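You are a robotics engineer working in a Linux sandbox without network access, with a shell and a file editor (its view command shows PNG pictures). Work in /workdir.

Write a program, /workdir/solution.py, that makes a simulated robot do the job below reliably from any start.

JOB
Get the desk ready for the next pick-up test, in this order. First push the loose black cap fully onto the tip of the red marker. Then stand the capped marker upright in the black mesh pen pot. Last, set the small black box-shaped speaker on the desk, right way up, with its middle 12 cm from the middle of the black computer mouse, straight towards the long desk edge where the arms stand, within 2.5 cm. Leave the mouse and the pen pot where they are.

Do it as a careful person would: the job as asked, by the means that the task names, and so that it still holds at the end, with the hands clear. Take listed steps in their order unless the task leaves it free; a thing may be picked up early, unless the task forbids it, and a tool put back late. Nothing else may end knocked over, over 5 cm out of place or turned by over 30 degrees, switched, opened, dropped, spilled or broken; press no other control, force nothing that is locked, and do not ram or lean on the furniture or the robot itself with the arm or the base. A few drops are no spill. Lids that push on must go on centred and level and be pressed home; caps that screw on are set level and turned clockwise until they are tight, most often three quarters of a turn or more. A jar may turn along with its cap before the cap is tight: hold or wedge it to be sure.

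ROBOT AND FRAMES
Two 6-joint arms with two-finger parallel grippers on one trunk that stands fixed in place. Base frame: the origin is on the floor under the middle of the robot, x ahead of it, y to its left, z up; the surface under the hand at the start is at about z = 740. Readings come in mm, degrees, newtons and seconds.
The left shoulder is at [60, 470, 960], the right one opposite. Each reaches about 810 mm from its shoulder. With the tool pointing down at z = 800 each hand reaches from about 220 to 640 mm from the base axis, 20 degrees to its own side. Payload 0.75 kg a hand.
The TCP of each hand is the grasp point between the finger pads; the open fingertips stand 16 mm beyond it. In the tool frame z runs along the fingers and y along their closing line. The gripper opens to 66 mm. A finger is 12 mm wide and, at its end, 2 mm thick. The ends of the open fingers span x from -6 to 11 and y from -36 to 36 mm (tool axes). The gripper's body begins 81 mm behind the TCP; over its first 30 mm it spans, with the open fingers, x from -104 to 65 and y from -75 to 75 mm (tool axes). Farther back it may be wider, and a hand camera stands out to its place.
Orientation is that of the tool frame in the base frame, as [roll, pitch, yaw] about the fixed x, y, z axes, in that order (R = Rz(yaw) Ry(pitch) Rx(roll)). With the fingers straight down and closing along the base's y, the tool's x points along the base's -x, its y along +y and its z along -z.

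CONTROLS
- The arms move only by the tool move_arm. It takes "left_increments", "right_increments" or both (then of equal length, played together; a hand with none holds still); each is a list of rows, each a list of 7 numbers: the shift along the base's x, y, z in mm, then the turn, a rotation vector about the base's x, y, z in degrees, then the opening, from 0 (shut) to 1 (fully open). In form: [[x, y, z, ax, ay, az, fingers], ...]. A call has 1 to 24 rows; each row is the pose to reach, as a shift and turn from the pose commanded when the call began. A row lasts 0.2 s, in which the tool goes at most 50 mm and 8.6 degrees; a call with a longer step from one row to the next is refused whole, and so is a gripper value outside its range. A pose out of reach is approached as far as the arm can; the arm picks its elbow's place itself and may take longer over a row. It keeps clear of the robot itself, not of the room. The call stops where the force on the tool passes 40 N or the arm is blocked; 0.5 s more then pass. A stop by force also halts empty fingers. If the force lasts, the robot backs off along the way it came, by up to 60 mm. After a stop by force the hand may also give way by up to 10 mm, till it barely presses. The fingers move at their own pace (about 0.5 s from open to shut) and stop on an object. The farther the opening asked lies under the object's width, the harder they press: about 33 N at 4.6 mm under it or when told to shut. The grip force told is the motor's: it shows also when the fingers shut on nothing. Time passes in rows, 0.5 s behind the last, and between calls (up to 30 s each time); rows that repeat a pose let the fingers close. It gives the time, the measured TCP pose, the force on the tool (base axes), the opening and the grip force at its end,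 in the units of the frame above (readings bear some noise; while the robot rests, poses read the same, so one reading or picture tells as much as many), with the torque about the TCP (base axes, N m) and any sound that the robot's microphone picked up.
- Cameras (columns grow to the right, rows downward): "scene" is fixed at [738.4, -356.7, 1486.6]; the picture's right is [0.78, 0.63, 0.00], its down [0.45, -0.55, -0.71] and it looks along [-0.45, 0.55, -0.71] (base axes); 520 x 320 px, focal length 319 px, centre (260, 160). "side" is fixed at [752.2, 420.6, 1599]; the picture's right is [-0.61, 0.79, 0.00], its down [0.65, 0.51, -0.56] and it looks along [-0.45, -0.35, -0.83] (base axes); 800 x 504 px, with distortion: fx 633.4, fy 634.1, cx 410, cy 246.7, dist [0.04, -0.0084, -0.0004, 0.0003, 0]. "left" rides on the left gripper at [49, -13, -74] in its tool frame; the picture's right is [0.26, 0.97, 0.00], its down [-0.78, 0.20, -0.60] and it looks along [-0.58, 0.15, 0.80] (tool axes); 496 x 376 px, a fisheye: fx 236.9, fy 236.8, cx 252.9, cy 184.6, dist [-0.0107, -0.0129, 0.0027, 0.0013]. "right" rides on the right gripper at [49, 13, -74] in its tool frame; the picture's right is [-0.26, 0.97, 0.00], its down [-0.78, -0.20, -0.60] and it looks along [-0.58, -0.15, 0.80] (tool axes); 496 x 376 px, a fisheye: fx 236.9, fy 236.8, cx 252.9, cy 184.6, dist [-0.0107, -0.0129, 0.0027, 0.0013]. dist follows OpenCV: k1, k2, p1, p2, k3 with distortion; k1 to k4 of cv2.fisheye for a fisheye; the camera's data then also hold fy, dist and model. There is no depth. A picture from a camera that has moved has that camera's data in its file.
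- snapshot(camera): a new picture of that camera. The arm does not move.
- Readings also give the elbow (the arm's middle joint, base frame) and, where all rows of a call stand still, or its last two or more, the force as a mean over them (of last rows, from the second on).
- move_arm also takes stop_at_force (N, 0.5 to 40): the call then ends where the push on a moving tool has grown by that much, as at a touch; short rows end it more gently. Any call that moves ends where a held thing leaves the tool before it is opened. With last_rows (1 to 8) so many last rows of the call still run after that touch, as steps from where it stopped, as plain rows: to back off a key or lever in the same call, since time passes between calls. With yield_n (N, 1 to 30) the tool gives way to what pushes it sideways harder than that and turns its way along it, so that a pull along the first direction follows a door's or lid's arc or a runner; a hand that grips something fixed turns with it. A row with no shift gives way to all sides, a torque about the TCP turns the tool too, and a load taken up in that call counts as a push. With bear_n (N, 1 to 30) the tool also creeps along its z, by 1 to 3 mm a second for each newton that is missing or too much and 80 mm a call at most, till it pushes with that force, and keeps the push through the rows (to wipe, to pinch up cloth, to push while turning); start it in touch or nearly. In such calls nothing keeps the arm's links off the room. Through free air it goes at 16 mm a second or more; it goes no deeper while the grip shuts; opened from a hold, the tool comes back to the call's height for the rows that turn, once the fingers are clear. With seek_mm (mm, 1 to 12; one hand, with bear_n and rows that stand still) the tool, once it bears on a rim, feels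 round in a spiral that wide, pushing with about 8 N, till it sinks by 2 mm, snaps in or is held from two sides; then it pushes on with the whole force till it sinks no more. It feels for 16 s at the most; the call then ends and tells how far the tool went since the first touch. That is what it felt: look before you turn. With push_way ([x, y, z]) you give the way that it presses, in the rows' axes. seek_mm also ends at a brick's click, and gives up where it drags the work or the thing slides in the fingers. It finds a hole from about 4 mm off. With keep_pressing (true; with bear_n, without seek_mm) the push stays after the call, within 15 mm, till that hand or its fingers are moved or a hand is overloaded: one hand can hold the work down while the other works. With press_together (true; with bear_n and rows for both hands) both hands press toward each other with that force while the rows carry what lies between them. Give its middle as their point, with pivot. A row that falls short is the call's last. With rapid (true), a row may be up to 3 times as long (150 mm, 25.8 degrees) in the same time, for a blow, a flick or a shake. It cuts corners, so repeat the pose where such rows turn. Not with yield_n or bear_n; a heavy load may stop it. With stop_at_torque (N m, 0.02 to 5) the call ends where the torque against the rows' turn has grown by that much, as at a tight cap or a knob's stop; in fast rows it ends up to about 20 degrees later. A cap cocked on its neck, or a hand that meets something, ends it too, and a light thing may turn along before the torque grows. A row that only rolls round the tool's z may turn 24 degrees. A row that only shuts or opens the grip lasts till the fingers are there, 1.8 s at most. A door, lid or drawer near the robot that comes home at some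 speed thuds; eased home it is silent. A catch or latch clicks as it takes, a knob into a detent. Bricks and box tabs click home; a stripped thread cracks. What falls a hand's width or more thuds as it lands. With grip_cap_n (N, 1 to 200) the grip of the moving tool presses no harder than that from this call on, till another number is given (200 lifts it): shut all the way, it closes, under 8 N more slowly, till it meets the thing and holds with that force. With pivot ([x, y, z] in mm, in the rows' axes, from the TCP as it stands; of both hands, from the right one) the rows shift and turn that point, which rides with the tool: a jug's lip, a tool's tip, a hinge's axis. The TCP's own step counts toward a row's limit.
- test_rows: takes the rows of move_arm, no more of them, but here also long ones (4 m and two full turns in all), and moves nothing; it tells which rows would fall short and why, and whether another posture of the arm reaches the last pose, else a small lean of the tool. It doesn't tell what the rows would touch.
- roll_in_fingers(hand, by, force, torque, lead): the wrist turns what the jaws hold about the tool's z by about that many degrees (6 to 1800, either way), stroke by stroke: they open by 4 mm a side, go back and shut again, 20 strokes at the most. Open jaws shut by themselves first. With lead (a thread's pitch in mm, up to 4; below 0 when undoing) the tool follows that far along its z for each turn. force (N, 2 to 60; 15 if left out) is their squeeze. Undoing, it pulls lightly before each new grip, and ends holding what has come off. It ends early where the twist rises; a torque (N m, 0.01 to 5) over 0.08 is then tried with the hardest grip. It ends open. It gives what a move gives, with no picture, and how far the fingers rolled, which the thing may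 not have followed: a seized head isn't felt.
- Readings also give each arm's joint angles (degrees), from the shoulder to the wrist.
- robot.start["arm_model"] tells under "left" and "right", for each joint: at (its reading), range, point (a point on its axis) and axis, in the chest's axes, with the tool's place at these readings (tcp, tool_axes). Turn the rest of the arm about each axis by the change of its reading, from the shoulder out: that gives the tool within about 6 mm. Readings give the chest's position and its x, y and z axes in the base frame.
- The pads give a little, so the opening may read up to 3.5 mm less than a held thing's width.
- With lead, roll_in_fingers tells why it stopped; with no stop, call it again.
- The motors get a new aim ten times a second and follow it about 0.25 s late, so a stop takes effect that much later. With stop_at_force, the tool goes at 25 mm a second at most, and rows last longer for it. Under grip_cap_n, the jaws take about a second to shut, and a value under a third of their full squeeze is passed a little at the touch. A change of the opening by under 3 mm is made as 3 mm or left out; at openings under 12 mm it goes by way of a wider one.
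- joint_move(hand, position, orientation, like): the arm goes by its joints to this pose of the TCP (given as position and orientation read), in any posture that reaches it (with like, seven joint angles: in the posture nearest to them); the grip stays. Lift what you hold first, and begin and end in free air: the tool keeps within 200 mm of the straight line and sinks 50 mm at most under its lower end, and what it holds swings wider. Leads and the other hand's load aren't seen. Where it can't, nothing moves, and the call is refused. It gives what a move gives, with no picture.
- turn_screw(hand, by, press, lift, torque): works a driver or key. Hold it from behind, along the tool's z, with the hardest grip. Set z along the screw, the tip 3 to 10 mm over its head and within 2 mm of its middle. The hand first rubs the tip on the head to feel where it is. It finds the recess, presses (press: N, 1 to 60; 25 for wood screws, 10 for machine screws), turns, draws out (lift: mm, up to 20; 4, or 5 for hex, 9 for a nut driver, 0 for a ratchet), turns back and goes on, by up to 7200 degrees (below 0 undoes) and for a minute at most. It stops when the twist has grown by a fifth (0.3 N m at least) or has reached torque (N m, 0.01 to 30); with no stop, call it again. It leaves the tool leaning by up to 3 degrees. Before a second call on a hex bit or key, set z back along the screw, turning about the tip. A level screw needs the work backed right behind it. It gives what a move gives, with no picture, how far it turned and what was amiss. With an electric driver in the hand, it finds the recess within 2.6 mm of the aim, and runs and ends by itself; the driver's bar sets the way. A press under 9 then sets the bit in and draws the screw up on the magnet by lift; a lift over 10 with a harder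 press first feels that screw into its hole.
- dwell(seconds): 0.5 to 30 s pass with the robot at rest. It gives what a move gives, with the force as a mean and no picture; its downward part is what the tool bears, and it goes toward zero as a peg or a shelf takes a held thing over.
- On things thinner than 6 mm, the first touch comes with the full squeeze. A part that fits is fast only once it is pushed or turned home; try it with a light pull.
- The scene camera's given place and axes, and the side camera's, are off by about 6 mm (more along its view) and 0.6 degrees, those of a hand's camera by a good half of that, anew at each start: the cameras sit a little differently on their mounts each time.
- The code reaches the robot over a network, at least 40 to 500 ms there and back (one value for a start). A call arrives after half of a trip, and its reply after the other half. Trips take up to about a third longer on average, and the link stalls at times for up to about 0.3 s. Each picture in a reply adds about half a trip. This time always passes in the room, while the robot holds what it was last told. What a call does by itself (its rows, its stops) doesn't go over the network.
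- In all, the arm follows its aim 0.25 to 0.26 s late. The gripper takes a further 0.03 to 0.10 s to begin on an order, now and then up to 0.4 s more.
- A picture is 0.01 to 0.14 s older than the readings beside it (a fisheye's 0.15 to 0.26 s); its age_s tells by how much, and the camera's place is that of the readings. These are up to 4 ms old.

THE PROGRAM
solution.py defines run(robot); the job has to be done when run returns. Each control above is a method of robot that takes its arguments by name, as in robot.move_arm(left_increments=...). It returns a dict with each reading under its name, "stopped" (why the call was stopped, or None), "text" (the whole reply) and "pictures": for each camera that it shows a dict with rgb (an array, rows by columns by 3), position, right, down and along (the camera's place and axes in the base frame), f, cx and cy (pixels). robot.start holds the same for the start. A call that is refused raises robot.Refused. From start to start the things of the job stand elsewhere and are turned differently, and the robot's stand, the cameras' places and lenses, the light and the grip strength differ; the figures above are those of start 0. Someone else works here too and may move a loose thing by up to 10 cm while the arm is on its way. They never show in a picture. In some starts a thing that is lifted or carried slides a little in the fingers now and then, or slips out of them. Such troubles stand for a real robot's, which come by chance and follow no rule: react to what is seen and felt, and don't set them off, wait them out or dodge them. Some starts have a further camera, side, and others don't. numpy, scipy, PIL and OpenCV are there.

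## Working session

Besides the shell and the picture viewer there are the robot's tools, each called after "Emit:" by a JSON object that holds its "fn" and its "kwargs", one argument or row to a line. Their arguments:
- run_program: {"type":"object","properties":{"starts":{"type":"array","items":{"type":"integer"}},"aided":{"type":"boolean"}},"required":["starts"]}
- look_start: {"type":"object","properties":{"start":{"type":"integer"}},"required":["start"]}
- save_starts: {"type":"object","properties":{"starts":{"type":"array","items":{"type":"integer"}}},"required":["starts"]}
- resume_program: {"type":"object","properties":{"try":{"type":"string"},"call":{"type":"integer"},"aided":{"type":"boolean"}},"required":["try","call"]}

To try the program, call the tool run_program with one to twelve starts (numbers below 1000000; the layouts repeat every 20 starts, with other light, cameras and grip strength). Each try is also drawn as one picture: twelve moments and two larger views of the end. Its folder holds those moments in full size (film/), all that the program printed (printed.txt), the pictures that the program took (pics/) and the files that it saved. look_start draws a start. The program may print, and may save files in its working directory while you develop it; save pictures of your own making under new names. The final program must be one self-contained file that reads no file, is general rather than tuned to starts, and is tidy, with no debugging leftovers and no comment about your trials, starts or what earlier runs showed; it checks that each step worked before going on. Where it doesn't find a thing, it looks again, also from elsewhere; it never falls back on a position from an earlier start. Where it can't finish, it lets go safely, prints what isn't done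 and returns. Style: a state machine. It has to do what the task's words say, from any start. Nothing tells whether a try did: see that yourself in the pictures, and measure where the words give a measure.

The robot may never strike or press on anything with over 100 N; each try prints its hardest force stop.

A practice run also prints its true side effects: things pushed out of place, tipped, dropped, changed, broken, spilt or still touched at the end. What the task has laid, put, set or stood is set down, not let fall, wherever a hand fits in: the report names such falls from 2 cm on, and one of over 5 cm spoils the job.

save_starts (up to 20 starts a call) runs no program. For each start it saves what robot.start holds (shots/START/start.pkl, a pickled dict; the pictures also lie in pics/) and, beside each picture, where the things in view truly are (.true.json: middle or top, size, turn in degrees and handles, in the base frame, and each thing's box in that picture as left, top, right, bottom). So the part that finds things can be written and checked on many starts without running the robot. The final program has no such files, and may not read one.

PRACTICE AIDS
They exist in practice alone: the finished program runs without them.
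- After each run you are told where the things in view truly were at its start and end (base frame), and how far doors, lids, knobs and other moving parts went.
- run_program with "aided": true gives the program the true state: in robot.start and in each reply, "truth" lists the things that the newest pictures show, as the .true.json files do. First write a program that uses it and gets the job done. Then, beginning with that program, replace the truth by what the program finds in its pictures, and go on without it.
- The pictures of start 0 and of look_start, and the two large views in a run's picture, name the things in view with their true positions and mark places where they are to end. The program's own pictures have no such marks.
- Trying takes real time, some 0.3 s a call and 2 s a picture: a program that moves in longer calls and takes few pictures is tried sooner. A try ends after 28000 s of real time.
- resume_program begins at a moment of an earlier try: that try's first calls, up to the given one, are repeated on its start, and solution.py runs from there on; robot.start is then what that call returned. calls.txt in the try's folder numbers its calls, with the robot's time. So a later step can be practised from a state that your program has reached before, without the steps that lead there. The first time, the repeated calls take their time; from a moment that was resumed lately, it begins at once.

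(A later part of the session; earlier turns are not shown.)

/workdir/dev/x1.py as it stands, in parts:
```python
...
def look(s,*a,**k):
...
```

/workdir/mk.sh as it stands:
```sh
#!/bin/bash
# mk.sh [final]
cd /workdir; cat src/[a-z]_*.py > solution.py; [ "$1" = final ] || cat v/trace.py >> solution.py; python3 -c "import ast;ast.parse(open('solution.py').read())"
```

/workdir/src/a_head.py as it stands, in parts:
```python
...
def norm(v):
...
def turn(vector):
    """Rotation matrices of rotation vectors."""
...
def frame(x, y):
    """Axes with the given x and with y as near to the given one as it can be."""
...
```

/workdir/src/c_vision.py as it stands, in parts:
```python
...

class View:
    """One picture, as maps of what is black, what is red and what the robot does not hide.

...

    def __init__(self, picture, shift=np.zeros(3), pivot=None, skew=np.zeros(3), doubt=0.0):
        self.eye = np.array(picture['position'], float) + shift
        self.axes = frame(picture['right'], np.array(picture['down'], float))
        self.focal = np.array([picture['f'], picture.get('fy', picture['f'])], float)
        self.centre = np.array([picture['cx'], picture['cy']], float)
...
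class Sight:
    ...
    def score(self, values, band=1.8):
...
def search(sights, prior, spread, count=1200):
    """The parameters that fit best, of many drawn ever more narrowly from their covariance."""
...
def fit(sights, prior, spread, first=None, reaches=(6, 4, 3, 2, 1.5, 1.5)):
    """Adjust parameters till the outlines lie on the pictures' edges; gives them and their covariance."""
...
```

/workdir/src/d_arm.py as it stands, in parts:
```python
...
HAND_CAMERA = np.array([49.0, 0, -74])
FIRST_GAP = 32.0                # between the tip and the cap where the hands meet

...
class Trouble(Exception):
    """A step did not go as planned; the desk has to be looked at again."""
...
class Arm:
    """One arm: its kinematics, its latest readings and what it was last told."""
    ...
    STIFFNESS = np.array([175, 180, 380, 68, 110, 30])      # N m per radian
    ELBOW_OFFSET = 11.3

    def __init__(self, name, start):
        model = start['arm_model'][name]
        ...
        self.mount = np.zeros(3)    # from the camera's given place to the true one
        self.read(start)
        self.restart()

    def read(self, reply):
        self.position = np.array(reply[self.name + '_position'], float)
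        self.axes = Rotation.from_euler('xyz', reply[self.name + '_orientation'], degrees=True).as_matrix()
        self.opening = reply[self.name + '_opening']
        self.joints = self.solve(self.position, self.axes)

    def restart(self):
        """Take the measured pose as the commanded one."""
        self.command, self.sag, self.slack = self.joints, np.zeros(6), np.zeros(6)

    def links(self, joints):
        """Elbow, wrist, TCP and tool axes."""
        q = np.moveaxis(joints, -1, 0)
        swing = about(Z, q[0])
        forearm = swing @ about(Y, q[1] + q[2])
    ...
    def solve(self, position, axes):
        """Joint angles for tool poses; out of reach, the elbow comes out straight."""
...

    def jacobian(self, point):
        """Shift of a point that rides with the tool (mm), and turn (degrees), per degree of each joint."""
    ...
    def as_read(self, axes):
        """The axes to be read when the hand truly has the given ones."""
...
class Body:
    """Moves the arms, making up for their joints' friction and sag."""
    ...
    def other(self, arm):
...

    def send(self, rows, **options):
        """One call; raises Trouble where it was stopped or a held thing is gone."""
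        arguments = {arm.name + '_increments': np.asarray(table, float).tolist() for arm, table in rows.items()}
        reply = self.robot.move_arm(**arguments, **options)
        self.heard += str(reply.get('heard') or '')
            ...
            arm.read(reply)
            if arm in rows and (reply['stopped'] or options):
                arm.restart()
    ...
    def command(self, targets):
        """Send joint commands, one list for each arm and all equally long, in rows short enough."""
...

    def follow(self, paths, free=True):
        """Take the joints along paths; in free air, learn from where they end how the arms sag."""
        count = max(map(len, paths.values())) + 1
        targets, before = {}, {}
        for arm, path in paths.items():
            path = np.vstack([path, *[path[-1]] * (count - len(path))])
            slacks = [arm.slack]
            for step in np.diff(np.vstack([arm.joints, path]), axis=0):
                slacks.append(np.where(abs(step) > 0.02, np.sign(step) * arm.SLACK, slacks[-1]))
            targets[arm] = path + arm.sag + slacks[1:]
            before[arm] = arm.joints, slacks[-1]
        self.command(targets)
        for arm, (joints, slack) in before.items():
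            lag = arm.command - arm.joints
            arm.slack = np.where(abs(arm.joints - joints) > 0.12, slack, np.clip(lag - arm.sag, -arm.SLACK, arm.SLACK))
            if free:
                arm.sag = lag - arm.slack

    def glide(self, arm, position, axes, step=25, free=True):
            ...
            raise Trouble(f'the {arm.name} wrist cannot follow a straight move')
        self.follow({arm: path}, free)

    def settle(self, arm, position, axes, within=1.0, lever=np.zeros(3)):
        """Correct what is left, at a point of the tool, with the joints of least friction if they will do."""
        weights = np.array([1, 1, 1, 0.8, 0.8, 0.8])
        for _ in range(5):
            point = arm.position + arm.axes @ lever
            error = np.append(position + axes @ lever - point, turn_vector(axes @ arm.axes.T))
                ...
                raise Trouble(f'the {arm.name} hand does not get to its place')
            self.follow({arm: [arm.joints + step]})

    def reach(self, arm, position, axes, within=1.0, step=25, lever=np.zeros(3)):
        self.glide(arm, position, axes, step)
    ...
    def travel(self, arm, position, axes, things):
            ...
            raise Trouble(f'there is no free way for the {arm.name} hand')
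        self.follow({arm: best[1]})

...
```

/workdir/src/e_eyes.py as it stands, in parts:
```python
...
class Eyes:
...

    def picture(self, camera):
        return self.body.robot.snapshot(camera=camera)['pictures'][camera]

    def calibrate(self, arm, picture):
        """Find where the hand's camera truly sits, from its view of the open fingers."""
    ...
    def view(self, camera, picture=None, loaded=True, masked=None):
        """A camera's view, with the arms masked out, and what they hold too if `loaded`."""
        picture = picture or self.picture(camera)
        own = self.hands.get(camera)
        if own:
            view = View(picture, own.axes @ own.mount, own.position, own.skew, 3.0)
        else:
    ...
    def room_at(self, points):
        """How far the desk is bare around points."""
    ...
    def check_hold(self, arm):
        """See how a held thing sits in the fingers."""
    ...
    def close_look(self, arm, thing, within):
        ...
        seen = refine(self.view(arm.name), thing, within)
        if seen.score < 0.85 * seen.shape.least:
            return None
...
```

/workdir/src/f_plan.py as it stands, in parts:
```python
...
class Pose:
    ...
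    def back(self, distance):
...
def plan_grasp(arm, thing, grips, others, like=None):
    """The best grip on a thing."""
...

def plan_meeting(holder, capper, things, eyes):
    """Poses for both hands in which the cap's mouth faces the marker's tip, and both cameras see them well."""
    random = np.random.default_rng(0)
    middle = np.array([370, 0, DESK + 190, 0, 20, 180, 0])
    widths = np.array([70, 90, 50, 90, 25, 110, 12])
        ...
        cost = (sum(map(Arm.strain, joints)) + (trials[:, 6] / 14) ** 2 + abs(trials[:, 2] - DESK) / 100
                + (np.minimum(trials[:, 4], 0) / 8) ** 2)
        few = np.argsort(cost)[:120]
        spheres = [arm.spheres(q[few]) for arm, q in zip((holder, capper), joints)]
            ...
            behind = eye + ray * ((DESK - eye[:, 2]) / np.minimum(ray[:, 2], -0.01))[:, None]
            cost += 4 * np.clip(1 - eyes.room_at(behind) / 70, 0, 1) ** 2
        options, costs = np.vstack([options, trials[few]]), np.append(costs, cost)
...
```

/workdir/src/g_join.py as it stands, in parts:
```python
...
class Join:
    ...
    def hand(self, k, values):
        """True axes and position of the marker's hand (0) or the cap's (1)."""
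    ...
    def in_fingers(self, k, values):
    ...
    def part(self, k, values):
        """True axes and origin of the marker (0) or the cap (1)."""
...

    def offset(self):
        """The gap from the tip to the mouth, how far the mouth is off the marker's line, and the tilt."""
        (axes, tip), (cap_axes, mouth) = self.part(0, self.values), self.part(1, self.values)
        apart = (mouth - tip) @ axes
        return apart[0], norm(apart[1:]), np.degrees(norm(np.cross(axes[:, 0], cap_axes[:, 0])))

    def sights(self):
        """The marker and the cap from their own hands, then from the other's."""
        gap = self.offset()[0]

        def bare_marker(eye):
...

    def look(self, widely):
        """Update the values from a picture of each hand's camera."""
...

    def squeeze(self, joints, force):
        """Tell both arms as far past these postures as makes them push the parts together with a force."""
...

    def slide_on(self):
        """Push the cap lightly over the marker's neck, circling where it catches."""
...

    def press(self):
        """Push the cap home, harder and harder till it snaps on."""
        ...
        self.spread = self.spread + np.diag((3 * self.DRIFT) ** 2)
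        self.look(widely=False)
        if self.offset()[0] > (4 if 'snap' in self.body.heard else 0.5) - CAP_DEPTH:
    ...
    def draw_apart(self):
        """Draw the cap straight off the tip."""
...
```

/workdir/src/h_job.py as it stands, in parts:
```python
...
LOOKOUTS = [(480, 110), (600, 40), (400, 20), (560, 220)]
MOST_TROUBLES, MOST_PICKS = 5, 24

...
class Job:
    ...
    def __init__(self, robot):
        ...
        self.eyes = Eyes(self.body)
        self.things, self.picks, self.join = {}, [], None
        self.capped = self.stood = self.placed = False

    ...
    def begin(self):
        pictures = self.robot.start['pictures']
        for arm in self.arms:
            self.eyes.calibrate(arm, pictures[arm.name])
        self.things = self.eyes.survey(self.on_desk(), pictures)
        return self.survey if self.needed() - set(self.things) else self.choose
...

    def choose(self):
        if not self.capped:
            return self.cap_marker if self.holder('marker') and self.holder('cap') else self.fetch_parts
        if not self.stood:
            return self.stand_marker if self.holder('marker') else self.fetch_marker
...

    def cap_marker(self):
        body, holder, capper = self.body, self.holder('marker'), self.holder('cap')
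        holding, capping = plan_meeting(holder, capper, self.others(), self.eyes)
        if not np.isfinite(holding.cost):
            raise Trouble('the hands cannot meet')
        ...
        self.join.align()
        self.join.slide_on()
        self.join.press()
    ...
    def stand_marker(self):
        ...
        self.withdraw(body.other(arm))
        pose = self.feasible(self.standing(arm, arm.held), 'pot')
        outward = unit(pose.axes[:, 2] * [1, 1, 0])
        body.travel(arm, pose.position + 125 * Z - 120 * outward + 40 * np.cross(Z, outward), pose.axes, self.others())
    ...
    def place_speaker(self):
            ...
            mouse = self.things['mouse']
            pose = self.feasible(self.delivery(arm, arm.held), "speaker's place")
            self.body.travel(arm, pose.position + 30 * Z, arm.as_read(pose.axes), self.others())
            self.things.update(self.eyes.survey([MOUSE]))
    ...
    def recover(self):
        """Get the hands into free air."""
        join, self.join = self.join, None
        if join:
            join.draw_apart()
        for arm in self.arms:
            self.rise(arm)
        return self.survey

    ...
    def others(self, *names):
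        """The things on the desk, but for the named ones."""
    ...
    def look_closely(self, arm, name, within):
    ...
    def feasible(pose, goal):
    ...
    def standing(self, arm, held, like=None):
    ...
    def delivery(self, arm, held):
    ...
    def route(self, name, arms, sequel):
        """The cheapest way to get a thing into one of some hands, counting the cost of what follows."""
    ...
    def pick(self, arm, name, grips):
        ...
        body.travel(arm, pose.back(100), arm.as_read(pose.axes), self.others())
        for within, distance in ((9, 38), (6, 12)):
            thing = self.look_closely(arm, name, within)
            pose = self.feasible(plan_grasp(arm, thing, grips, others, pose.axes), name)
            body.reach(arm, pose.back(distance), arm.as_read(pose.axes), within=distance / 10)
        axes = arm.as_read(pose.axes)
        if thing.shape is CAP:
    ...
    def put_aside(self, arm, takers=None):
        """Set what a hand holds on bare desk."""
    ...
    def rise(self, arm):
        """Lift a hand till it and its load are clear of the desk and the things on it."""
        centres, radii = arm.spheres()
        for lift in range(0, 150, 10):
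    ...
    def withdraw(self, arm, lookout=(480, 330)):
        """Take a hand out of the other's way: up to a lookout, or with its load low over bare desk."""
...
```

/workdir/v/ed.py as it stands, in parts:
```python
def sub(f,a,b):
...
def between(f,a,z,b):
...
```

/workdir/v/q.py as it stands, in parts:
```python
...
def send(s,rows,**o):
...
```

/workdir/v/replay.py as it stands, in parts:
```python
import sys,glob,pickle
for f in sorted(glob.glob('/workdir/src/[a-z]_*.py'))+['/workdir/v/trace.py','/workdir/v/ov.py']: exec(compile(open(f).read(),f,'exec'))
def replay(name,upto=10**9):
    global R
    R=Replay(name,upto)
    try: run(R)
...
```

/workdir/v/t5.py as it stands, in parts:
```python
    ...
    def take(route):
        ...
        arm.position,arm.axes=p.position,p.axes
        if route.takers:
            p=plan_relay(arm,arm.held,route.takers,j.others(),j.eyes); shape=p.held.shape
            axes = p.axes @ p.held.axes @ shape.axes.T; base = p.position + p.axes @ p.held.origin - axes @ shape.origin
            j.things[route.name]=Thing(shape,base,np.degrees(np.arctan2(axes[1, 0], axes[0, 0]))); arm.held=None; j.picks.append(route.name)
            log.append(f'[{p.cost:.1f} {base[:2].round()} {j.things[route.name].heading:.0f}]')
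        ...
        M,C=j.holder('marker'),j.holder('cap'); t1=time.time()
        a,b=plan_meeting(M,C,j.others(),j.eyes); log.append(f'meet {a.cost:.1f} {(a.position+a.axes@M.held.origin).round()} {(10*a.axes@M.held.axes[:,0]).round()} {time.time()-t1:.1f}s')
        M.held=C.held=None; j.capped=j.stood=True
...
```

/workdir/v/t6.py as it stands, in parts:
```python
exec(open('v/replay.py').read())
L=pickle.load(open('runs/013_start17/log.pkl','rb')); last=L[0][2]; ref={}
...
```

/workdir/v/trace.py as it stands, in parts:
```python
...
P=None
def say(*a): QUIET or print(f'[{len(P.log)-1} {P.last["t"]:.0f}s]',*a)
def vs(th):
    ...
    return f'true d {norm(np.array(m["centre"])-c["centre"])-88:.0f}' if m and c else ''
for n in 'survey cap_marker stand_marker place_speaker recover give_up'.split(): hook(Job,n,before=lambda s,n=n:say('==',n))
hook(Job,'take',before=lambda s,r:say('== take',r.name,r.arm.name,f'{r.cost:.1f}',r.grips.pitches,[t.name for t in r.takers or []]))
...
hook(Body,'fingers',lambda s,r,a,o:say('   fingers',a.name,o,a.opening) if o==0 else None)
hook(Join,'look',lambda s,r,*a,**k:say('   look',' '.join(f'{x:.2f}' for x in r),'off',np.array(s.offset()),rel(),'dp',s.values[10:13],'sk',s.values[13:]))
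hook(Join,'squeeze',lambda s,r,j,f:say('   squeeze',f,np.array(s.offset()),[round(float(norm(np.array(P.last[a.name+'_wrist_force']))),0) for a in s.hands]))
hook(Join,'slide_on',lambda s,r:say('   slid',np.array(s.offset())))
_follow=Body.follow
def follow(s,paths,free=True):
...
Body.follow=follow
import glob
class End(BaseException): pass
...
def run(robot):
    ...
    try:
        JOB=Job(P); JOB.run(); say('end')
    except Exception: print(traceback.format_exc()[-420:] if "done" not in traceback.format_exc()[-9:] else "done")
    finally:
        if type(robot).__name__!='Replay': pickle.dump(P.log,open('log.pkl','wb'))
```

```bash
cd /workdir; cat > /tmp/e.py <<'EOF'
exec(open('v/ed.py').read())
# ---- arm: pose from pictures, staircase
sub('d','''        self.read(start)
        self.restart()

    def read(self, reply):
        self.position = np.array(reply[self.name + '_position'], float)
        self.axes = Rotation.from_euler('xyz', reply[self.name + '_orientation'], degrees=True).as_matrix()
        self.opening = reply[self.name + '_opening']
        self.joints = self.solve(self.position, self.axes)
''','''        self.read(start)
        self.restart()
        axes, eye = camera_pose(start['pictures'][name])
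        self.in_camera = axes.T @ self.axes, (self.position - eye) @ axes

    def read(self, reply):
        self.position = np.array(reply[self.name + '_position'], float)
        self.axes = Rotation.from_euler('xyz', reply[self.name + '_orientation'], degrees=True).as_matrix()
        self.opening = reply[self.name + '_opening']
        self.joints = self.solve(self.position, self.axes)

    def read_picture(self, picture):
        """Take the tool's pose from that of its camera, since the joints may creep after a move."""
        axes, eye = camera_pose(picture)
        self.axes, self.position = axes @ self.in_camera[0], eye + axes @ self.in_camera[1]
        self.joints = self.solve(self.position, self.axes)
''')
sub('d','''    ELBOW_OFFSET = 11.3
''','''    ELBOW_OFFSET = 11.3
    STRETCHED = 64      # elbow reading under which the arm is nearly straight
''')
sub('d','''    def jacobian(self, point):''','''    def eased(self, path):
        """The path, stepped wherever the shoulder and elbow of a stretched arm would turn against each other.

        Their friction would then read as a force that stops the arm; the one that raises the hand goes first.
        """
        points, nudge = [], np.array([0, 0.05, 0.05, 0, 0, 0])
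        for start, end in zip([self.joints, *path], path):
            change = end - start
            if change[1] * change[2] >= 0 or min(start[2], end[2]) > self.STRETCHED:
                points.append(end)
                continue
            stairs = np.linspace(start, end, int(abs(change[2]) / 4) + 2)
            for a, b in zip(stairs, stairs[1:]):
                top = np.where(nudge, np.minimum(a, b), (a + b) / 2)
                points += [a - nudge, top - 2 * nudge, top - nudge, b]
        return points

    def jacobian(self, point):''')
sub('d','''        count = max(map(len, paths.values())) + 1
        targets, before = {}, {}
        for arm, path in paths.items():
            path = np.vstack([path, *[path[-1]] * (count - len(path))])
            slacks = [arm.slack]
            for step in np.diff(np.vstack([arm.joints, path]), axis=0):
                slacks.append(np.where(abs(step) > 0.02, np.sign(step) * arm.SLACK, slacks[-1]))
            targets[arm] = path + arm.sag + slacks[1:]
            before[arm] = arm.joints, slacks[-1]
        self.command(targets)
        for arm, (joints, slack) in before.items():
            lag = arm.command - arm.joints
            arm.slack = np.where(abs(arm.joints - joints) > 0.12, slack, np.clip(lag - arm.sag, -arm.SLACK, arm.SLACK))
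            if free:
                arm.sag = lag - arm.slack
''','''        start, slacks = arm.joints, [arm.slack]
        path = np.vstack([*arm.eased(path), path[-1]])
        for step in np.diff(np.vstack([start, path]), axis=0):
            slacks.append(np.where(abs(step) > 0.02, np.sign(step) * arm.SLACK, slacks[-1]))
        self.command({arm: path + arm.sag + slacks[1:]})
        lag = arm.command - arm.joints
        arm.slack = np.where(abs(arm.joints - start) > 0.12, slacks[-1], np.clip(lag - arm.sag, -arm.SLACK, arm.SLACK))
        if free:
            arm.sag = lag - arm.slack
''')
sub('d','''    def follow(self, paths, free=True):
        """Take the joints along paths; in free air, learn from where they end how the arms sag."""''','''    def follow(self, arm, path, free=True):
        """Take the joints along a path; in free air, learn from where they end how the arm sags."""''')
sub('d','self.follow({arm: path}, free)','self.follow(arm, path, free)')
sub('d','self.follow({arm: [arm.joints + step]})','self.follow(arm, [arm.joints + step])')
sub('d','self.follow({arm: best[1]})','self.follow(arm, best[1])')
sub('d','def send(self, rows, **options):','def send(self, rows):')
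sub('d','self.robot.move_arm(**arguments, **options)','self.robot.move_arm(**arguments)')
sub('d',"if arm in rows and (reply['stopped'] or options):","if arm in rows and reply['stopped']:")
sub('d','''    def settle(self, arm, position, axes, within=1.0, lever=np.zeros(3)):''','''    def settle(self, arm, position, axes, within, lever=np.zeros(3)):''')
sub('d','for _ in range(5):\n            point','for _ in range(4):\n            point')
sub('d','def reach(self, arm, position, axes, within=1.0,','def reach(self, arm, position, axes, within=1.3,')
sub('c','''class View:''','''def camera_pose(picture):
    return frame(picture['right'], np.array(picture['down'], float)), np.array(picture['position'], float)


class View:''')
sub('c','''        self.eye = np.array(picture['position'], float) + shift
        self.axes = frame(picture['right'], np.array(picture['down'], float))
''','''        self.axes, eye = camera_pose(picture)
        self.eye = eye + shift
''')
sub('e','''    def picture(self, camera):
        return self.body.robot.snapshot(camera=camera)['pictures'][camera]

''','')
sub('e','''        picture = picture or self.picture(camera)
        own = self.hands.get(camera)
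        if own:
''','''        picture = picture or self.body.robot.snapshot(camera=camera)['pictures'][camera]
        own = self.hands.get(camera)
        if own:
            own.read_picture(picture)
''')
# ---- meeting
sub('f','''def plan_meeting(holder, capper, things, eyes):
    """Poses for both hands in which the cap's mouth faces the marker's tip, and both cameras see them well."""
    random = np.random.default_rng(0)
''','''def plan_meeting(holder, capper, things, eyes, random):
    """Poses for both hands in which the cap's mouth faces the marker's tip, and both cameras see them well."""
''')
sub('f','''                + (np.minimum(trials[:, 4], 0) / 8) ** 2)''','''                + (np.minimum(trials[:, 4], 0) / 8) ** 2
                + sum(np.maximum(Arm.STRETCHED + 8 - q[:, 2], 0) / 2 for q in joints))''')
sub('f','cost += 4 * np.clip(1 - eyes.room_at(behind) / 70, 0, 1) ** 2','cost += 7 * np.clip(1 - eyes.room_at(behind) / 80, 0, 1) ** 2')
sub('d','FIRST_GAP = 32.0 ','FIRST_GAP = 30.0 ')
# ---- join
between('g','    def offset(self):','    def sights(self):','''    def offset(self):
        """Where the mouth is from the tip, in the marker's axes."""
        axes, tip = self.part(0, self.values)
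        return (self.part(1, self.values)[1] - tip) @ axes

    def tilt(self):
        """The turn that would set the cap along the marker."""
        return np.degrees(np.cross(self.part(0, self.values)[0][:, 0], self.part(1, self.values)[0][:, 0]))

''')
between('g','    def look(self, widely):','    def squeeze(','''    def look(self):
        """Update the values from a picture of each hand's camera; gives how well each sight fits."""
        sights, reaches = self.sights(), (2.5, 2, 1.5, 1, 0.8)
        tracked = fit(sights, self.values, self.spread + np.diag(self.DRIFT ** 2), None, reaches)
        prior = fresh = self.values, np.diag(self.DOUBT ** 2)
        for count in (2, 3, 4):
            first = search(sights[:count], fresh[0], fresh[1] + 0.05 * prior[1], 500)
            fresh = fit(sights[:count], *prior, first, reaches)
        scores = np.array([[sight.score(values, 1.2) for sight in sights] for values, _ in (tracked, fresh)])
        anew = scores[1].sum() > scores[0].sum() + 0.12
        self.values, self.spread = fresh if anew else tracked
        return scores[int(anew)]

    def aim(self, gap, shift=np.zeros(3)):
        """The pose, as read, in which the cap's hand holds the mouth on the marker's line at a gap."""
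        capper, twist = self.hands[1], turn(self.tilt())
        axes, tip = self.part(0, self.values)
        hand_axes, position = self.hand(1, self.values)
        goal = tip + axes @ (gap * X + shift) - twist @ (self.part(1, self.values)[1] - position)
        return capper.position + goal - position, capper.axes @ hand_axes.T @ twist @ hand_axes

    def align(self):
        """Bring the mouth over the tip step by step, going on only when the pictures show it in line."""
        for gap, miss, tilt in ((22, 6, 6), (11, 3, 4), (2, 1.8, 3), (-8, 1.8, 2.5)):
            for attempt in range(5):
                self.body.reach(self.hands[1], *self.aim(gap), within=max(0.5 * miss, 1.2), step=8,
                                lever=self.in_fingers(1, self.values)[1])
                if min(self.look()[:3]) < 0.22:
                    raise Trouble('the hand cameras do not show both the cap and the marker')
                error = self.offset() - gap * X
                if abs(error[0]) < 3.5 and norm(error[1:]) < miss + 0.4 * attempt and norm(self.tilt()) < tilt + attempt:
                    break
            else:
                raise Trouble('the cap does not come into line with the marker')

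''')
between('g','    def slide_on(self):','    def press(self):','''    def stroke(self, gaps, shift=np.zeros(3)):
        capper = self.hands[1]
        self.body.follow(capper, [capper.solve(*self.aim(gap, shift)) for gap in gaps], free=False)

    def slide_on(self, random):
        """Dab lightly, each time a little differently, till the cap passes the step on the marker's neck."""
        for _ in range(4):
            shift = np.zeros(3)
            for _ in range(7):
                self.stroke((-7, -7, -7, -9, -11, -13, -15, -17, -19), shift + [0, *random.normal(0, 0.4, 2)])
                if self.offset()[0] < -16.5:
                    self.stroke((-21, -24, -27), shift)
                    if self.offset()[0] < -21:
                        return
                shift[1:] -= 0.3 * self.offset()[1:]
            self.stroke((-12, -8, -8))
            self.look()
        raise Trouble('the cap catches on the marker')

''')
sub('g','self.look(widely=False)','self.look()')
# ---- job
sub('h','MOST_TROUBLES, MOST_PICKS = 5, 24','MOST_TROUBLES, MOST_PICKS = 14, 24')
sub('h','''        self.things, self.picks, self.join = {}, [], None
''','''        self.random = np.random.default_rng(0)
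        self.things, self.picks = {}, []
        self.join = None        # while the cap is being put on
        self.relay = None       # an arm that is to set its load down, and the arms that are to take it
''')
sub('h','''    def choose(self):
        if not self.capped:''','''    def choose(self):
        if self.relay:
            return self.pass_on
        if not self.capped:''')
sub('h','''    def cap_marker(self):
        body, holder, capper = self.body, self.holder('marker'), self.holder('cap')
        holding, capping = plan_meeting(holder, capper, self.others(), self.eyes)
''','''    def pass_on(self):
        """Set a thing on bare desk, where it can be taken with a better grip."""
        arm, takers = self.relay
        self.put_aside(arm, takers)
        self.relay = None
        self.withdraw(arm)
        return self.choose

    def cap_marker(self):
        body, holder, capper = self.body, self.holder('marker'), self.holder('cap')
        for arm in self.arms:
            self.eyes.check_hold(arm)
        holding, capping = plan_meeting(holder, capper, self.others(), self.eyes, self.random)
''')
sub('h','self.join.slide_on()','self.join.slide_on(self.random)')
sub('h','''        pose = self.feasible(self.standing(arm, arm.held), 'pot')
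        outward''','''        pose = self.standing(arm, arm.held)
        if not np.isfinite(pose.cost):
            self.relay = arm, [body.other(arm)]
            return self.choose
        outward''')
sub('h','''            pose = self.feasible(self.delivery(arm, arm.held), "speaker's place")
''','''            pose = self.delivery(arm, arm.held)
            if not np.isfinite(pose.cost):
                self.relay = arm, [self.body.other(arm)]
                return self.choose
''')
sub('h','''        join, self.join = self.join, None
        if join:
            join.draw_apart()
        for arm in self.arms:
            self.rise(arm)
''','''        for arm in self.arms:
            self.rise(arm)
''')
sub('h','''        """Lift a hand till it and its load are clear of the desk and the things on it."""
''','''        """Lift a hand till it and its load are clear of the other's, of the desk and of the things on it."""
        join, self.join = self.join, None
        if join:
            join.draw_apart()
''')
sub('h','''        if route.takers:
            self.put_aside(arm, route.takers)
            self.withdraw(arm)
''','''        self.relay = route.takers and (arm, route.takers)
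''')
sub('h','''        for within, distance in ((9, 38), (6, 12)):
            thing = self.look_closely(arm, name, within)
            pose = self.feasible(plan_grasp(arm, thing, grips, others, pose.axes), name)
            body.reach(arm, pose.back(distance), arm.as_read(pose.axes), within=distance / 10)
''','''        for within, distance in ((9, 55 if name == 'speaker' else 38), (6, 12)):
            thing = self.look_closely(arm, name, within)
            pose = self.feasible(plan_grasp(arm, thing, grips, others, pose.axes), name)
            body.reach(arm, pose.back(distance), arm.as_read(pose.axes), within=1 + distance / 12)
''')
sub('e','if seen.score < 0.85 * seen.shape.least:','if seen.score < 0.75 * seen.shape.least:')
# ---- harness
between('v/trace.py','def say(*a)','def vs(','''LINES=[]
def say(*a):
    line=f'[{len(P.log)-1} {P.last["t"]:.0f}s] '+' '.join(map(str,a)); LINES.append(line)
    if VERBOSE and not QUIET: _print(line)
_print=print; VERBOSE=False
def print(*a,**k):
    if P: LINES.append('!! '+' '.join(map(str,a)))
    _print(*a,**k)
''')
sub('v/trace.py',"'survey cap_marker","'survey pass_on cap_marker")
sub('v/trace.py',"'off',np.array(s.offset()),rel()","'off',s.offset(),f't{norm(s.tilt()):.1f}',rel()")
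sub('v/trace.py',"hook(Join,'slide_on',lambda s,r:say('   slid',np.array(s.offset())))","hook(Join,'stroke',lambda s,r,g,*a:say('   stroke',g[-1],s.offset(),P.last[s.hands[1].name+'_wrist_force']))")
between('v/trace.py','_follow=Body.follow','import glob','')
sub('v/trace.py',"pickle.dump(P.log,open('log.pkl','wb'))","pickle.dump(P.log,open('log.pkl','wb')); open('trace.txt','w').write('\\n'.join(LINES)+'\\n')")
sub('v/trace.py',"JOB.run(); say('end')","JOB.run(); print(len(P.log),'calls, picks',JOB.picks,'pecks',sum('stroke -19' in l for l in LINES))")
sub('v/replay.py',"    R=Replay(name,upto)","    globals()['VERBOSE']=True; R=Replay(name,upto)")
sub('v/t5.py',"j.others(),j.eyes); log.append(f'meet","j.others(),j.eyes,j.random); log.append(f'meet")
EOF
python3 /tmp/e.py && ./mk.sh && python3 v/t5.py 0 3 4 9 | cut -c1-260
```

```text
0 mar r 4.4 p28  | w2.9 | cap l 0.9 p-35  | meet 2.1 [389.  -4. 866.] [-9.  4.  2.] 0.1s | spe l 1.4 p-24  0s
3 mar r 0.2 p28  | w2.9 | cap l 0.9 p-35  | meet 1.9 [402.  -8. 858.] [-10.   2.   0.] 0.1s | spe l 11.4 p* ->r | [1.2 [410. -30.] -100] | spe r 0.1 p-10  0s
4 mar l 9.7 p* ->r | [15.1 [320. -90.] -60] | mar r 0.3 p20  | w2.9 | cap l 0.8 p-35  | meet 1.5 [458.  25. 829.] [-2.  9.  2.] 0.1s | spe l 2.3 p-35  0s
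9 mar r 0.3 p28  | w2.9 | cap l 2.4 p-42  | meet 2.2 [401.   7. 865.] [-9.  3.  2.] 0.1s | spe r 8.4 p-43  0s
```

Emit:
{"fn": "run_program", "kwargs": {
  "starts": [0,1,2,4,5,6],
  "aided": true
}}

```text
start 0: the program ran to its end; ended at 210 s after 137 calls; force stops 0; side effects: none; picture: runs/017_start0/film.png
truly, at the start (base frame, mm): red marker middle [463.0, 50.0, 746.0], turned -90.0 degrees; pen pot middle [360.0, 299.0, 789.0], turned -23.0 degrees; small speaker middle [591.0, 209.0, 750.0], turned 121.0 degrees; desk top [645.0, -300.0, 740.0], turned -90.0 degrees; computer mouse middle [556.0, -44.0, 760.0], turned -89.0 degrees; red marker cap middle [550.0, 30.0, 765.0], turned -90.0 degrees; main mouse button middle [582.0, -30.0, 763.0], turned to -0.0 degrees (shut 0.0, open 2.0); scroll wheel middle [587.0, -42.0, 761.0], turned to -0.0 degrees (shut 0.0, open 360.0); menu mouse button middle [586.0, -55.0, 762.0], turned to -0.0 degrees (shut 0.0, open 2.0)
truly, at the end (base frame, mm): red marker middle [384.0, 298.0, 807.0], turned 161.0 degrees; pen pot middle [360.0, 299.0, 789.0], turned -23.0 degrees; small speaker middle [437.0, -42.0, 750.0], turned 130.0 degrees; desk top [645.0, -300.0, 740.0], turned -90.0 degrees; computer mouse middle [556.0, -44.0, 760.0], turned -89.0 degrees; red marker cap middle [392.0, 296.0, 857.0], turned -110.0 degrees; mouse mat middle [570.0, 370.0, 742.0], turned -87.0 degrees; menu mouse button middle [586.0, -55.0, 762.0], turned to -0.0 degrees (shut 0.0, open 2.0); small usb plug middle [642.0, -312.0, 772.0], turned -2.0 degrees; scroll wheel middle [587.0, -42.0, 761.0], turned to -0.0 degrees (shut 0.0, open 360.0); main mouse button middle [582.0, -30.0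, 763.0], turned to -0.0 degrees (shut 0.0, open 2.0); board usb socket middle [641.0, -349.0, 772.0], slid to 0.0 (shut 0.0, open 0.0); eighth lead plug middle [669.0, -400.0, 785.0], turned -92.0 degrees; round power plug middle [695.0, -334.0, 774.0], turned -2.0 degrees; first signal lead middle [584.0, -520.0, 779.0]; first lead plug middle [556.0, -526.0, 756.0], turned -70.0 degrees
truly, parts that move: main mouse button turns from 0 (shut) to 2 (open) degrees: -0 at the start, -0 to -0 on the way, -0 at the end; scroll wheel turns from 0 (shut) to 360 (open) degrees: -0 at the start, -0 to -0 on the way, -0 at the end; menu mouse button turns from 0 (shut) to 2 (open) degrees: -0 at the start, -0 to -0 on the way, -0 at the end; space key slides from 0 (shut) to 2 (open) mm: -0 at the start, -0 to -0 on the way, -0 at the end; forward arrow key slides from 0 (shut) to 2 (open) mm: -0 at the start, -0 to -0 on the way, -0 at the end; board usb socket slides from 0 (shut) to 0 (open) mm: 0 at the start, 0 to 0 on the way, 0 at the end; page down key slides from 0 (shut) to 2 (open) mm: -0 at the start, -0 to -0 on the way, -0 at the end; alt key slides from 0 (shut) to 2 (open) mm: -0 at the start, -0 to -0 on the way, -0 at the end
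The desk is ready.
138 calls, picks ['marker', 'cap', 'speaker'] pecks 1

start 1: the program ran to its end; ended at 341 s after 170 calls; force stops 0; side effects: pen pot was pushed out of place; picture: runs/017_start1/film.png
truly, at the start (base frame, mm): red marker middle [413.0, 0.0, 746.0], turned -90.0 degrees; pen pot middle [437.0, 79.0, 789.0], turned 167.0 degrees; small speaker middle [646.0, 113.0, 750.0], turned 170.0 degrees; desk top [595.0, -350.0, 740.0], turned -90.0 degrees; computer mouse middle [505.0, -84.0, 760.0], turned -89.0 degrees; mouse mat middle [520.0, 320.0, 742.0], turned -87.0 degrees; red marker cap middle [500.0, -20.0, 765.0], turned -90.0 degrees; main mouse button middle [531.0, -71.0, 763.0], turned to -0.0 degrees (shut 0.0, open 2.0); menu mouse button middle [535.0, -96.0, 762.0], turned to -0.0 degrees (shut 0.0, open 2.0); scroll wheel middle [536.0, -83.0, 761.0], turned to -0.0 degrees (shut 0.0, open 360.0)
truly, at the end (base frame, mm): red marker middle [503.0, 94.0, 746.0], turned 170.0 degrees; pen pot middle [352.0, 85.0, 789.0], turned 179.0 degrees; small speaker middle [646.0, 113.0, 750.0], turned 170.0 degrees; desk top [595.0, -350.0, 740.0], turned -90.0 degrees; computer mouse middle [505.0, -84.0, 760.0], turned -89.0 degrees; mouse mat middle [520.0, 320.0, 742.0], turned -87.0 degrees; first signal lead middle [534.0, -570.0, 779.0]; first lead plug middle [506.0, -576.0, 756.0], turned -70.0 degrees; board usb socket middle [591.0, -399.0, 772.0], slid to 0.0 (shut 0.0, open 0.0); small usb plug middle [592.0, -362.0, 772.0], turned -2.0 degrees; small chip middle [519.0, -576.0, 751.0], turned -70.0 degrees; second signal lead middle [535.0, -603.0, 789.0]; wide tape strip middle [551.0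, -526.0, 740.0], turned -90.0 degrees; plain tape flag middle [578.0, -552.0, 781.0], turned -107.0 degrees; fourth lead plug middle [538.0, -579.0, 756.0], turned -70.0 degrees; sixth lead plug middle [517.0, -618.0, 756.0], turned -70.0 degrees
truly, parts that move: main mouse button turns from 0 (shut) to 2 (open) degrees: -0 at the start, -0 to -0 on the way, -0 at the end; menu mouse button turns from 0 (shut) to 2 (open) degrees: -0 at the start, -0 to -0 on the way, -0 at the end; scroll wheel turns from 0 (shut) to 360 (open) degrees: -0 at the start, -0 to -0 on the way, -0 at the end; board usb socket slides from 0 (shut) to 0 (open) mm: 0 at the start, 0 to 0 on the way, 0 at the end; forward arrow key slides from 0 (shut) to 2 (open) mm: -0 at the start, -0 to -0 on the way, -0 at the end; board power socket slides from 0 (shut) to 0 (open) mm: 0 at the start, 0 to 0 on the way, 0 at the end; down arrow key slides from 0 (shut) to 2 (open) mm: -0 at the start, -0 to -0 on the way, -0 at the end; back arrow key slides from 0 (shut) to 2 (open) mm: -0 at the start, -0 to -0 on the way, -0 at the end
cap_marker: the cap has slipped out of the right hand
survey: stopped in row 1 (right hand): the held thing left the tool; the commanded pose is now the measured one
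fetch_parts: the hand cannot get at the cap
fetch_parts: the cap is not where it was
fetch_parts: the hand cannot get at the cap
fetch_parts: the hand cannot get at the cap
fetch_parts: the hand cannot get at the cap
fetch_parts: the hand cannot get at the cap
fetch_parts: the hand cannot get at the cap
fetch_parts: the hand cannot get at the cap
fetch_parts: the hand cannot get at the cap
fetch_parts: the hand cannot get at the cap
fetch_parts: the hand cannot get at the cap
fetch_parts: the hand cannot get at the cap
Not done: capping the marker; standing the marker in the pot; setting the speaker down before the mouse
171 calls, picks ['marker', 'cap'] pecks 1

start 2: the program ran to its end; ended at 563 s after 270 calls; force stops 0; side effects: none; picture: runs/017_start2/film.png
truly, at the start (base frame, mm): red marker middle [413.0, 50.0, 746.0], turned -90.0 degrees; pen pot middle [408.0, 158.0, 789.0], turned -68.0 degrees; small speaker middle [608.0, 171.0, 750.0], turned 144.0 degrees; desk top [595.0, -300.0, 740.0], turned -90.0 degrees; computer mouse middle [468.0, -105.0, 760.0], turned -89.0 degrees; main mouse button middle [494.0, -92.0, 763.0], turned to -0.0 degrees (shut 0.0, open 2.0); scroll wheel middle [499.0, -104.0, 761.0], turned to -0.0 degrees (shut 0.0, open 360.0); menu mouse button middle [498.0, -117.0, 762.0], turned to -0.0 degrees (shut 0.0, open 2.0); red marker cap middle [500.0, 30.0, 765.0], turned -90.0 degrees; small usb plug middle [592.0, -312.0, 772.0], turned -2.0 degrees; usb cable middle [665.0, -185.0, 747.0]; mouse mat middle [520.0, 370.0, 742.0], turned -87.0 degrees; board usb socket middle [591.0, -349.0, 772.0], slid to 0.0 (shut 0.0, open 0.0)
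truly, at the end (base frame, mm): red marker middle [410.0, 148.0, 807.0], turned -81.0 degrees; pen pot middle [408.0, 158.0, 789.0], turned -68.0 degrees; small speaker middle [608.0, 171.0, 750.0], turned 144.0 degrees; desk top [595.0, -300.0, 740.0], turned -90.0 degrees; computer mouse middle [468.0, -105.0, 760.0], turned -89.0 degrees; red marker cap middle [410.0, 148.0, 857.0], turned -169.0 degrees; mouse mat middle [520.0, 370.0, 742.0], turned -87.0 degrees; first lead plug middle [506.0, -526.0, 756.0], turned -70.0 degrees; first signal lead middle [534.0, -520.0, 779.0]; second signal lead middle [535.0, -553.0, 789.0]; small chip middle [519.0, -526.0, 751.0], turned -70.0 degrees; second lead plug middle [514.0, -549.0, 756.0], turned -70.0 degrees; fourth lead plug middle [538.0, -529.0, 756.0], turned -70.0 degrees; sixth lead plug middle [517.0, -568.0, 756.0], turned -70.0 degrees; wide tape strip middle [551.0, -476.0, 740.0], turned -90.0 degrees; plain tape flag middle [578.0, -502.0, 781.0], turned -107.0 degrees
truly, parts that move: main mouse button turns from 0 (shut) to 2 (open) degrees: -0 at the start, -0 to -0 on the way, -0 at the end; scroll wheel turns from 0 (shut) to 360 (open) degrees: -0 at the start, -0 to -0 on the way, -0 at the end; menu mouse button turns from 0 (shut) to 2 (open) degrees: -0 at the start, -0 to -0 on the way, -0 at the end; board usb socket slides from 0 (shut) to 0 (open) mm: 0 at the start, 0 to 0 on the way, 0 at the end; board power socket slides from 0 (shut) to 0 (open) mm: 0 at the start, 0 to 0 on the way, 0 at the end; second alt key slides from 0 (shut) to 2 (open) mm: -0 at the start, -0 to -0 on the way, -0 at the end; second ctrl key slides from 0 (shut) to 2 (open) mm: -0 at the start, -0 to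 -0 on the way, -0 at the end; space key slides from 0 (shut) to 2 (open) mm: -0 at the start, -0 to -0 on the way, -0 at the end
fetch_marker: the marker is not where it was
fetch_marker: the marker is not where it was
fetch_marker: the marker is not where it was
fetch_marker: the marker is not where it was
fetch_marker: the marker is not where it was
fetch_marker: the marker is not where it was
fetch_marker: the marker is not where it was
fetch_marker: the marker is not where it was
fetch_marker: the marker is not where it was
fetch_marker: the marker is not where it was
fetch_marker: the marker is not where it was
fetch_marker: the marker is not where it was
fetch_marker: the marker is not where it was
fetch_marker: the marker is not where it was
Not done: standing the marker in the pot; setting the speaker down before the mouse
271 calls, picks ['marker', 'cap'] pecks 12

start 4: the program ran to its end; ended at 298 s after 147 calls; force stops 0; side effects: none; picture: runs/017_start4/film.png
truly, at the start (base frame, mm): red marker middle [463.0, 50.0, 746.0], turned -90.0 degrees; pen pot middle [325.0, 84.0, 789.0], turned 171.0 degrees; small speaker middle [510.0, 162.0, 750.0], turned 103.0 degrees; desk top [645.0, -300.0, 740.0], turned -90.0 degrees; computer mouse middle [677.0, 41.0, 760.0], turned -89.0 degrees; red marker cap middle [550.0, 30.0, 765.0], turned -90.0 degrees; mouse mat middle [570.0, 370.0, 742.0], turned -87.0 degrees
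truly, at the end (base frame, mm): red marker middle [331.0, 61.0, 807.0], turned 98.0 degrees; pen pot middle [325.0, 84.0, 789.0], turned 171.0 degrees; small speaker middle [563.0, 49.0, 750.0], turned 160.0 degrees; desk top [645.0, -300.0, 740.0], turned -90.0 degrees; computer mouse middle [677.0, 41.0, 760.0], turned -89.0 degrees; red marker cap middle [332.0, 52.0, 856.0], turned -176.0 degrees; mouse mat middle [570.0, 370.0, 742.0], turned -87.0 degrees; small usb plug middle [642.0, -312.0, 772.0], turned -2.0 degrees; eighth lead plug middle [669.0, -400.0, 785.0], turned -92.0 degrees; round power plug middle [695.0, -334.0, 774.0], turned -2.0 degrees; green circuit board middle [676.0, -393.0, 769.0], turned -92.0 degrees; first signal lead middle [584.0, -520.0, 779.0]; first lead plug middle [556.0, -526.0, 756.0], turned -70.0 degrees; wide tape strip middle [601.0, -476.0, 740.0], turned -90.0 degrees; board power socket middle [695.0, -350.0, 774.0], slid to 0.0 (shut 0.0, open 0.0)
truly, parts that move: main mouse button turns from 0 (shut) to 2 (open) degrees: -0 at the start, -0 to -0 on the way, -0 at the end; scroll wheel turns from 0 (shut) to 360 (open) degrees: -0 at the start, -0 to -0 on the way, -0 at the end; menu mouse button turns from 0 (shut) to 2 (open) degrees: -0 at the start, -0 to -0 on the way, -0 at the end; back arrow key slides from 0 (shut) to 2 (open) mm: -0 at the start, -0 to -0 on the way, -0 at the end; second alt key slides from 0 (shut) to 2 (open) mm: -0 at the start, -0 to -0 on the way, -0 at the end; space key slides from 0 (shut) to 2 (open) mm: -0 at the start, -0 to -0 on the way, -0 at the end; second ctrl key slides from 0 (shut) to 2 (open) mm: -0 at the start, -0 to -0 on the way, -0 at the end; down arrow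 key slides from 0 (shut) to 2 (open) mm: -0 at the start, -0 to -0 on the way, -0 at the end
The desk is ready.
148 calls, picks ['marker', 'marker', 'cap', 'speaker'] pecks 2

start 5: the program ran to its end; ended at 351 s after 179 calls; force stops 0; side effects: speaker is still touched; picture: runs/017_start5/film.png
truly, at the start (base frame, mm): red marker middle [413.0, -50.0, 746.0], turned -90.0 degrees; pen pot middle [375.0, 90.0, 789.0], turned -26.0 degrees; small speaker middle [578.0, 1.0, 750.0], turned -27.0 degrees; desk top [595.0, -400.0, 740.0], turned -90.0 degrees; computer mouse middle [640.0, -104.0, 760.0], turned -89.0 degrees; red marker cap middle [500.0, -70.0, 765.0], turned -90.0 degrees; mouse mat middle [520.0, 270.0, 742.0], turned -87.0 degrees
truly, at the end (base frame, mm): red marker middle [385.0, 69.0, 807.0], turned 110.0 degrees; pen pot middle [375.0, 90.0, 789.0], turned -26.0 degrees; small speaker middle [285.0, -382.0, 988.0], turned -74.0 degrees; desk top [595.0, -400.0, 740.0], turned -90.0 degrees; computer mouse middle [640.0, -104.0, 760.0], turned -89.0 degrees; mouse mat middle [520.0, 270.0, 742.0], turned -87.0 degrees; red marker cap middle [387.0, 60.0, 856.0], turned -164.0 degrees; small usb plug middle [592.0, -412.0, 772.0], turned -2.0 degrees; board usb socket middle [591.0, -449.0, 772.0], slid to 0.0 (shut 0.0, open 0.0); first signal lead middle [534.0, -620.0, 779.0]; first lead plug middle [506.0, -626.0, 756.0], turned -70.0 degrees; eighth lead plug middle [618.0, -500.0, 785.0], turned -92.0 degrees; wide tape strip middle [550.0, -576.0, 740.0], turned -90.0 degrees; small chip middle [519.0, -626.0, 751.0], turned -70.0 degrees; seventh lead plug middle [626.0, -489.0, 785.0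], turned -92.0 degrees; second signal lead middle [535.0, -653.0, 789.0]
truly, parts that move: main mouse button turns from 0 (shut) to 2 (open) degrees: -0 at the start, -0 to -0 on the way, -0 at the end; menu mouse button turns from 0 (shut) to 2 (open) degrees: -0 at the start, -0 to -0 on the way, -0 at the end; scroll wheel turns from 0 (shut) to 360 (open) degrees: -0 at the start, -0 to -0 on the way, -0 at the end; board usb socket slides from 0 (shut) to 0 (open) mm: 0 at the start, 0 to 0 on the way, 0 at the end; second alt key slides from 0 (shut) to 2 (open) mm: -0 at the start, -0 to -0 on the way, -0 at the end; second ctrl key slides from 0 (shut) to 2 (open) mm: -0 at the start, -0 to -0 on the way, -0 at the end; space key slides from 0 (shut) to 2 (open) mm: -0 at the start, -0 to -0 on the way, -0 at the end; board power socket slides from 0 (shut) to 0 (open) mm: 0 at the start, 0 to 0 on the way, 0 at the end
fetch_speaker: the hand cannot get at the speaker
fetch_speaker: the hand cannot get at the speaker
fetch_speaker: the hand cannot get at the speaker
fetch_speaker: the hand cannot get at the speaker
fetch_speaker: the hand cannot get at the speaker
fetch_speaker: the hand cannot get at the speaker
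fetch_speaker: the hand cannot get at the speaker
fetch_speaker: the hand cannot get at the speaker
fetch_speaker: the hand cannot get at the speaker
fetch_speaker: the hand cannot get at the speaker
fetch_speaker: the hand cannot get at the speaker
fetch_speaker: the hand cannot get at the speaker
fetch_speaker: the hand cannot get at the speaker
fetch_speaker: the hand cannot get at the speaker
Not done: setting the speaker down before the mouse
180 calls, picks ['marker', 'cap', 'speaker'] pecks 2

start 6: the program ran to its end; ended at 211 s after 130 calls; force stops 0; side effects: none; picture: runs/017_start6/film.png
truly, at the start (base frame, mm): red marker middle [413.0, 50.0, 746.0], turned -90.0 degrees; pen pot middle [291.0, 280.0, 789.0], turned -48.0 degrees; small speaker middle [495.0, 214.0, 750.0], turned 103.0 degrees; desk top [595.0, -300.0, 740.0], turned -90.0 degrees; computer mouse middle [641.0, -59.0, 760.0], turned -89.0 degrees; red marker cap middle [500.0, 30.0, 765.0], turned -90.0 degrees; main mouse button middle [667.0, -45.0, 763.0], turned to -0.0 degrees (shut 0.0, open 2.0); mouse mat middle [520.0, 370.0, 742.0], turned -87.0 degrees; menu mouse button middle [671.0, -70.0, 762.0], turned to -0.0 degrees (shut 0.0, open 2.0); scroll wheel middle [672.0, -57.0, 761.0], turned to -0.0 degrees (shut 0.0, open 360.0); small usb plug middle [592.0, -312.0, 772.0], turned -2.0 degrees; usb cable middle [665.0, -185.0, 747.0]
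truly, at the end (base frame, mm): red marker middle [295.0, 257.0, 807.0], turned 104.0 degrees; pen pot middle [291.0, 280.0, 789.0], turned -48.0 degrees; small speaker middle [525.0, -60.0, 750.0], turned 118.0 degrees; desk top [595.0, -300.0, 740.0], turned -90.0 degrees; computer mouse middle [641.0, -59.0, 760.0], turned -89.0 degrees; red marker cap middle [298.0, 247.0, 856.0], turned -167.0 degrees; mouse mat middle [520.0, 370.0, 742.0], turned -87.0 degrees; small usb plug middle [592.0, -312.0, 772.0], turned -2.0 degrees; board usb socket middle [591.0, -349.0, 772.0], slid to 0.0 (shut 0.0, open 0.0); eighth lead plug middle [619.0, -400.0, 785.0], turned -92.0 degrees; seventh lead plug middle [626.0, -389.0, 785.0], turned -92.0 degrees; round power plug middle [645.0, -334.0, 774.0], turned -2.0 degrees; green circuit board middle [626.0, -393.0, 769.0], turned -92.0 degrees; board power socket middle [645.0, -350.0, 774.0], slid to 0.0 (shut 0.0, open 0.0); first signal lead middle [534.0, -520.0, 779.0]; wide tape strip middle [550.0, -476.0, 740.0], turned -90.0 degrees
truly, parts that move: main mouse button turns from 0 (shut) to 2 (open) degrees: -0 at the start, -0 to -0 on the way, -0 at the end; menu mouse button turns from 0 (shut) to 2 (open) degrees: -0 at the start, -0 to -0 on the way, -0 at the end; scroll wheel turns from 0 (shut) to 360 (open) degrees: -0 at the start, -0 to -0 on the way, -0 at the end; board usb socket slides from 0 (shut) to 0 (open) mm: 0 at the start, 0 to 0 on the way, 0 at the end; back arrow key slides from 0 (shut) to 2 (open) mm: -0 at the start, -0 to -0 on the way, -0 at the end; second alt key slides from 0 (shut) to 2 (open) mm: -0 at the start, -0 to -0 on the way, -0 at the end; second ctrl key slides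 from 0 (shut) to 2 (open) mm: -0 at the start, -0 to -0 on the way, -0 at the end; space key slides from 0 (shut) to 2 (open) mm: -0 at the start, -0 to -0 on the way, -0 at the end
The desk is ready.
131 calls, picks ['marker', 'cap', 'speaker'] pecks 1
```

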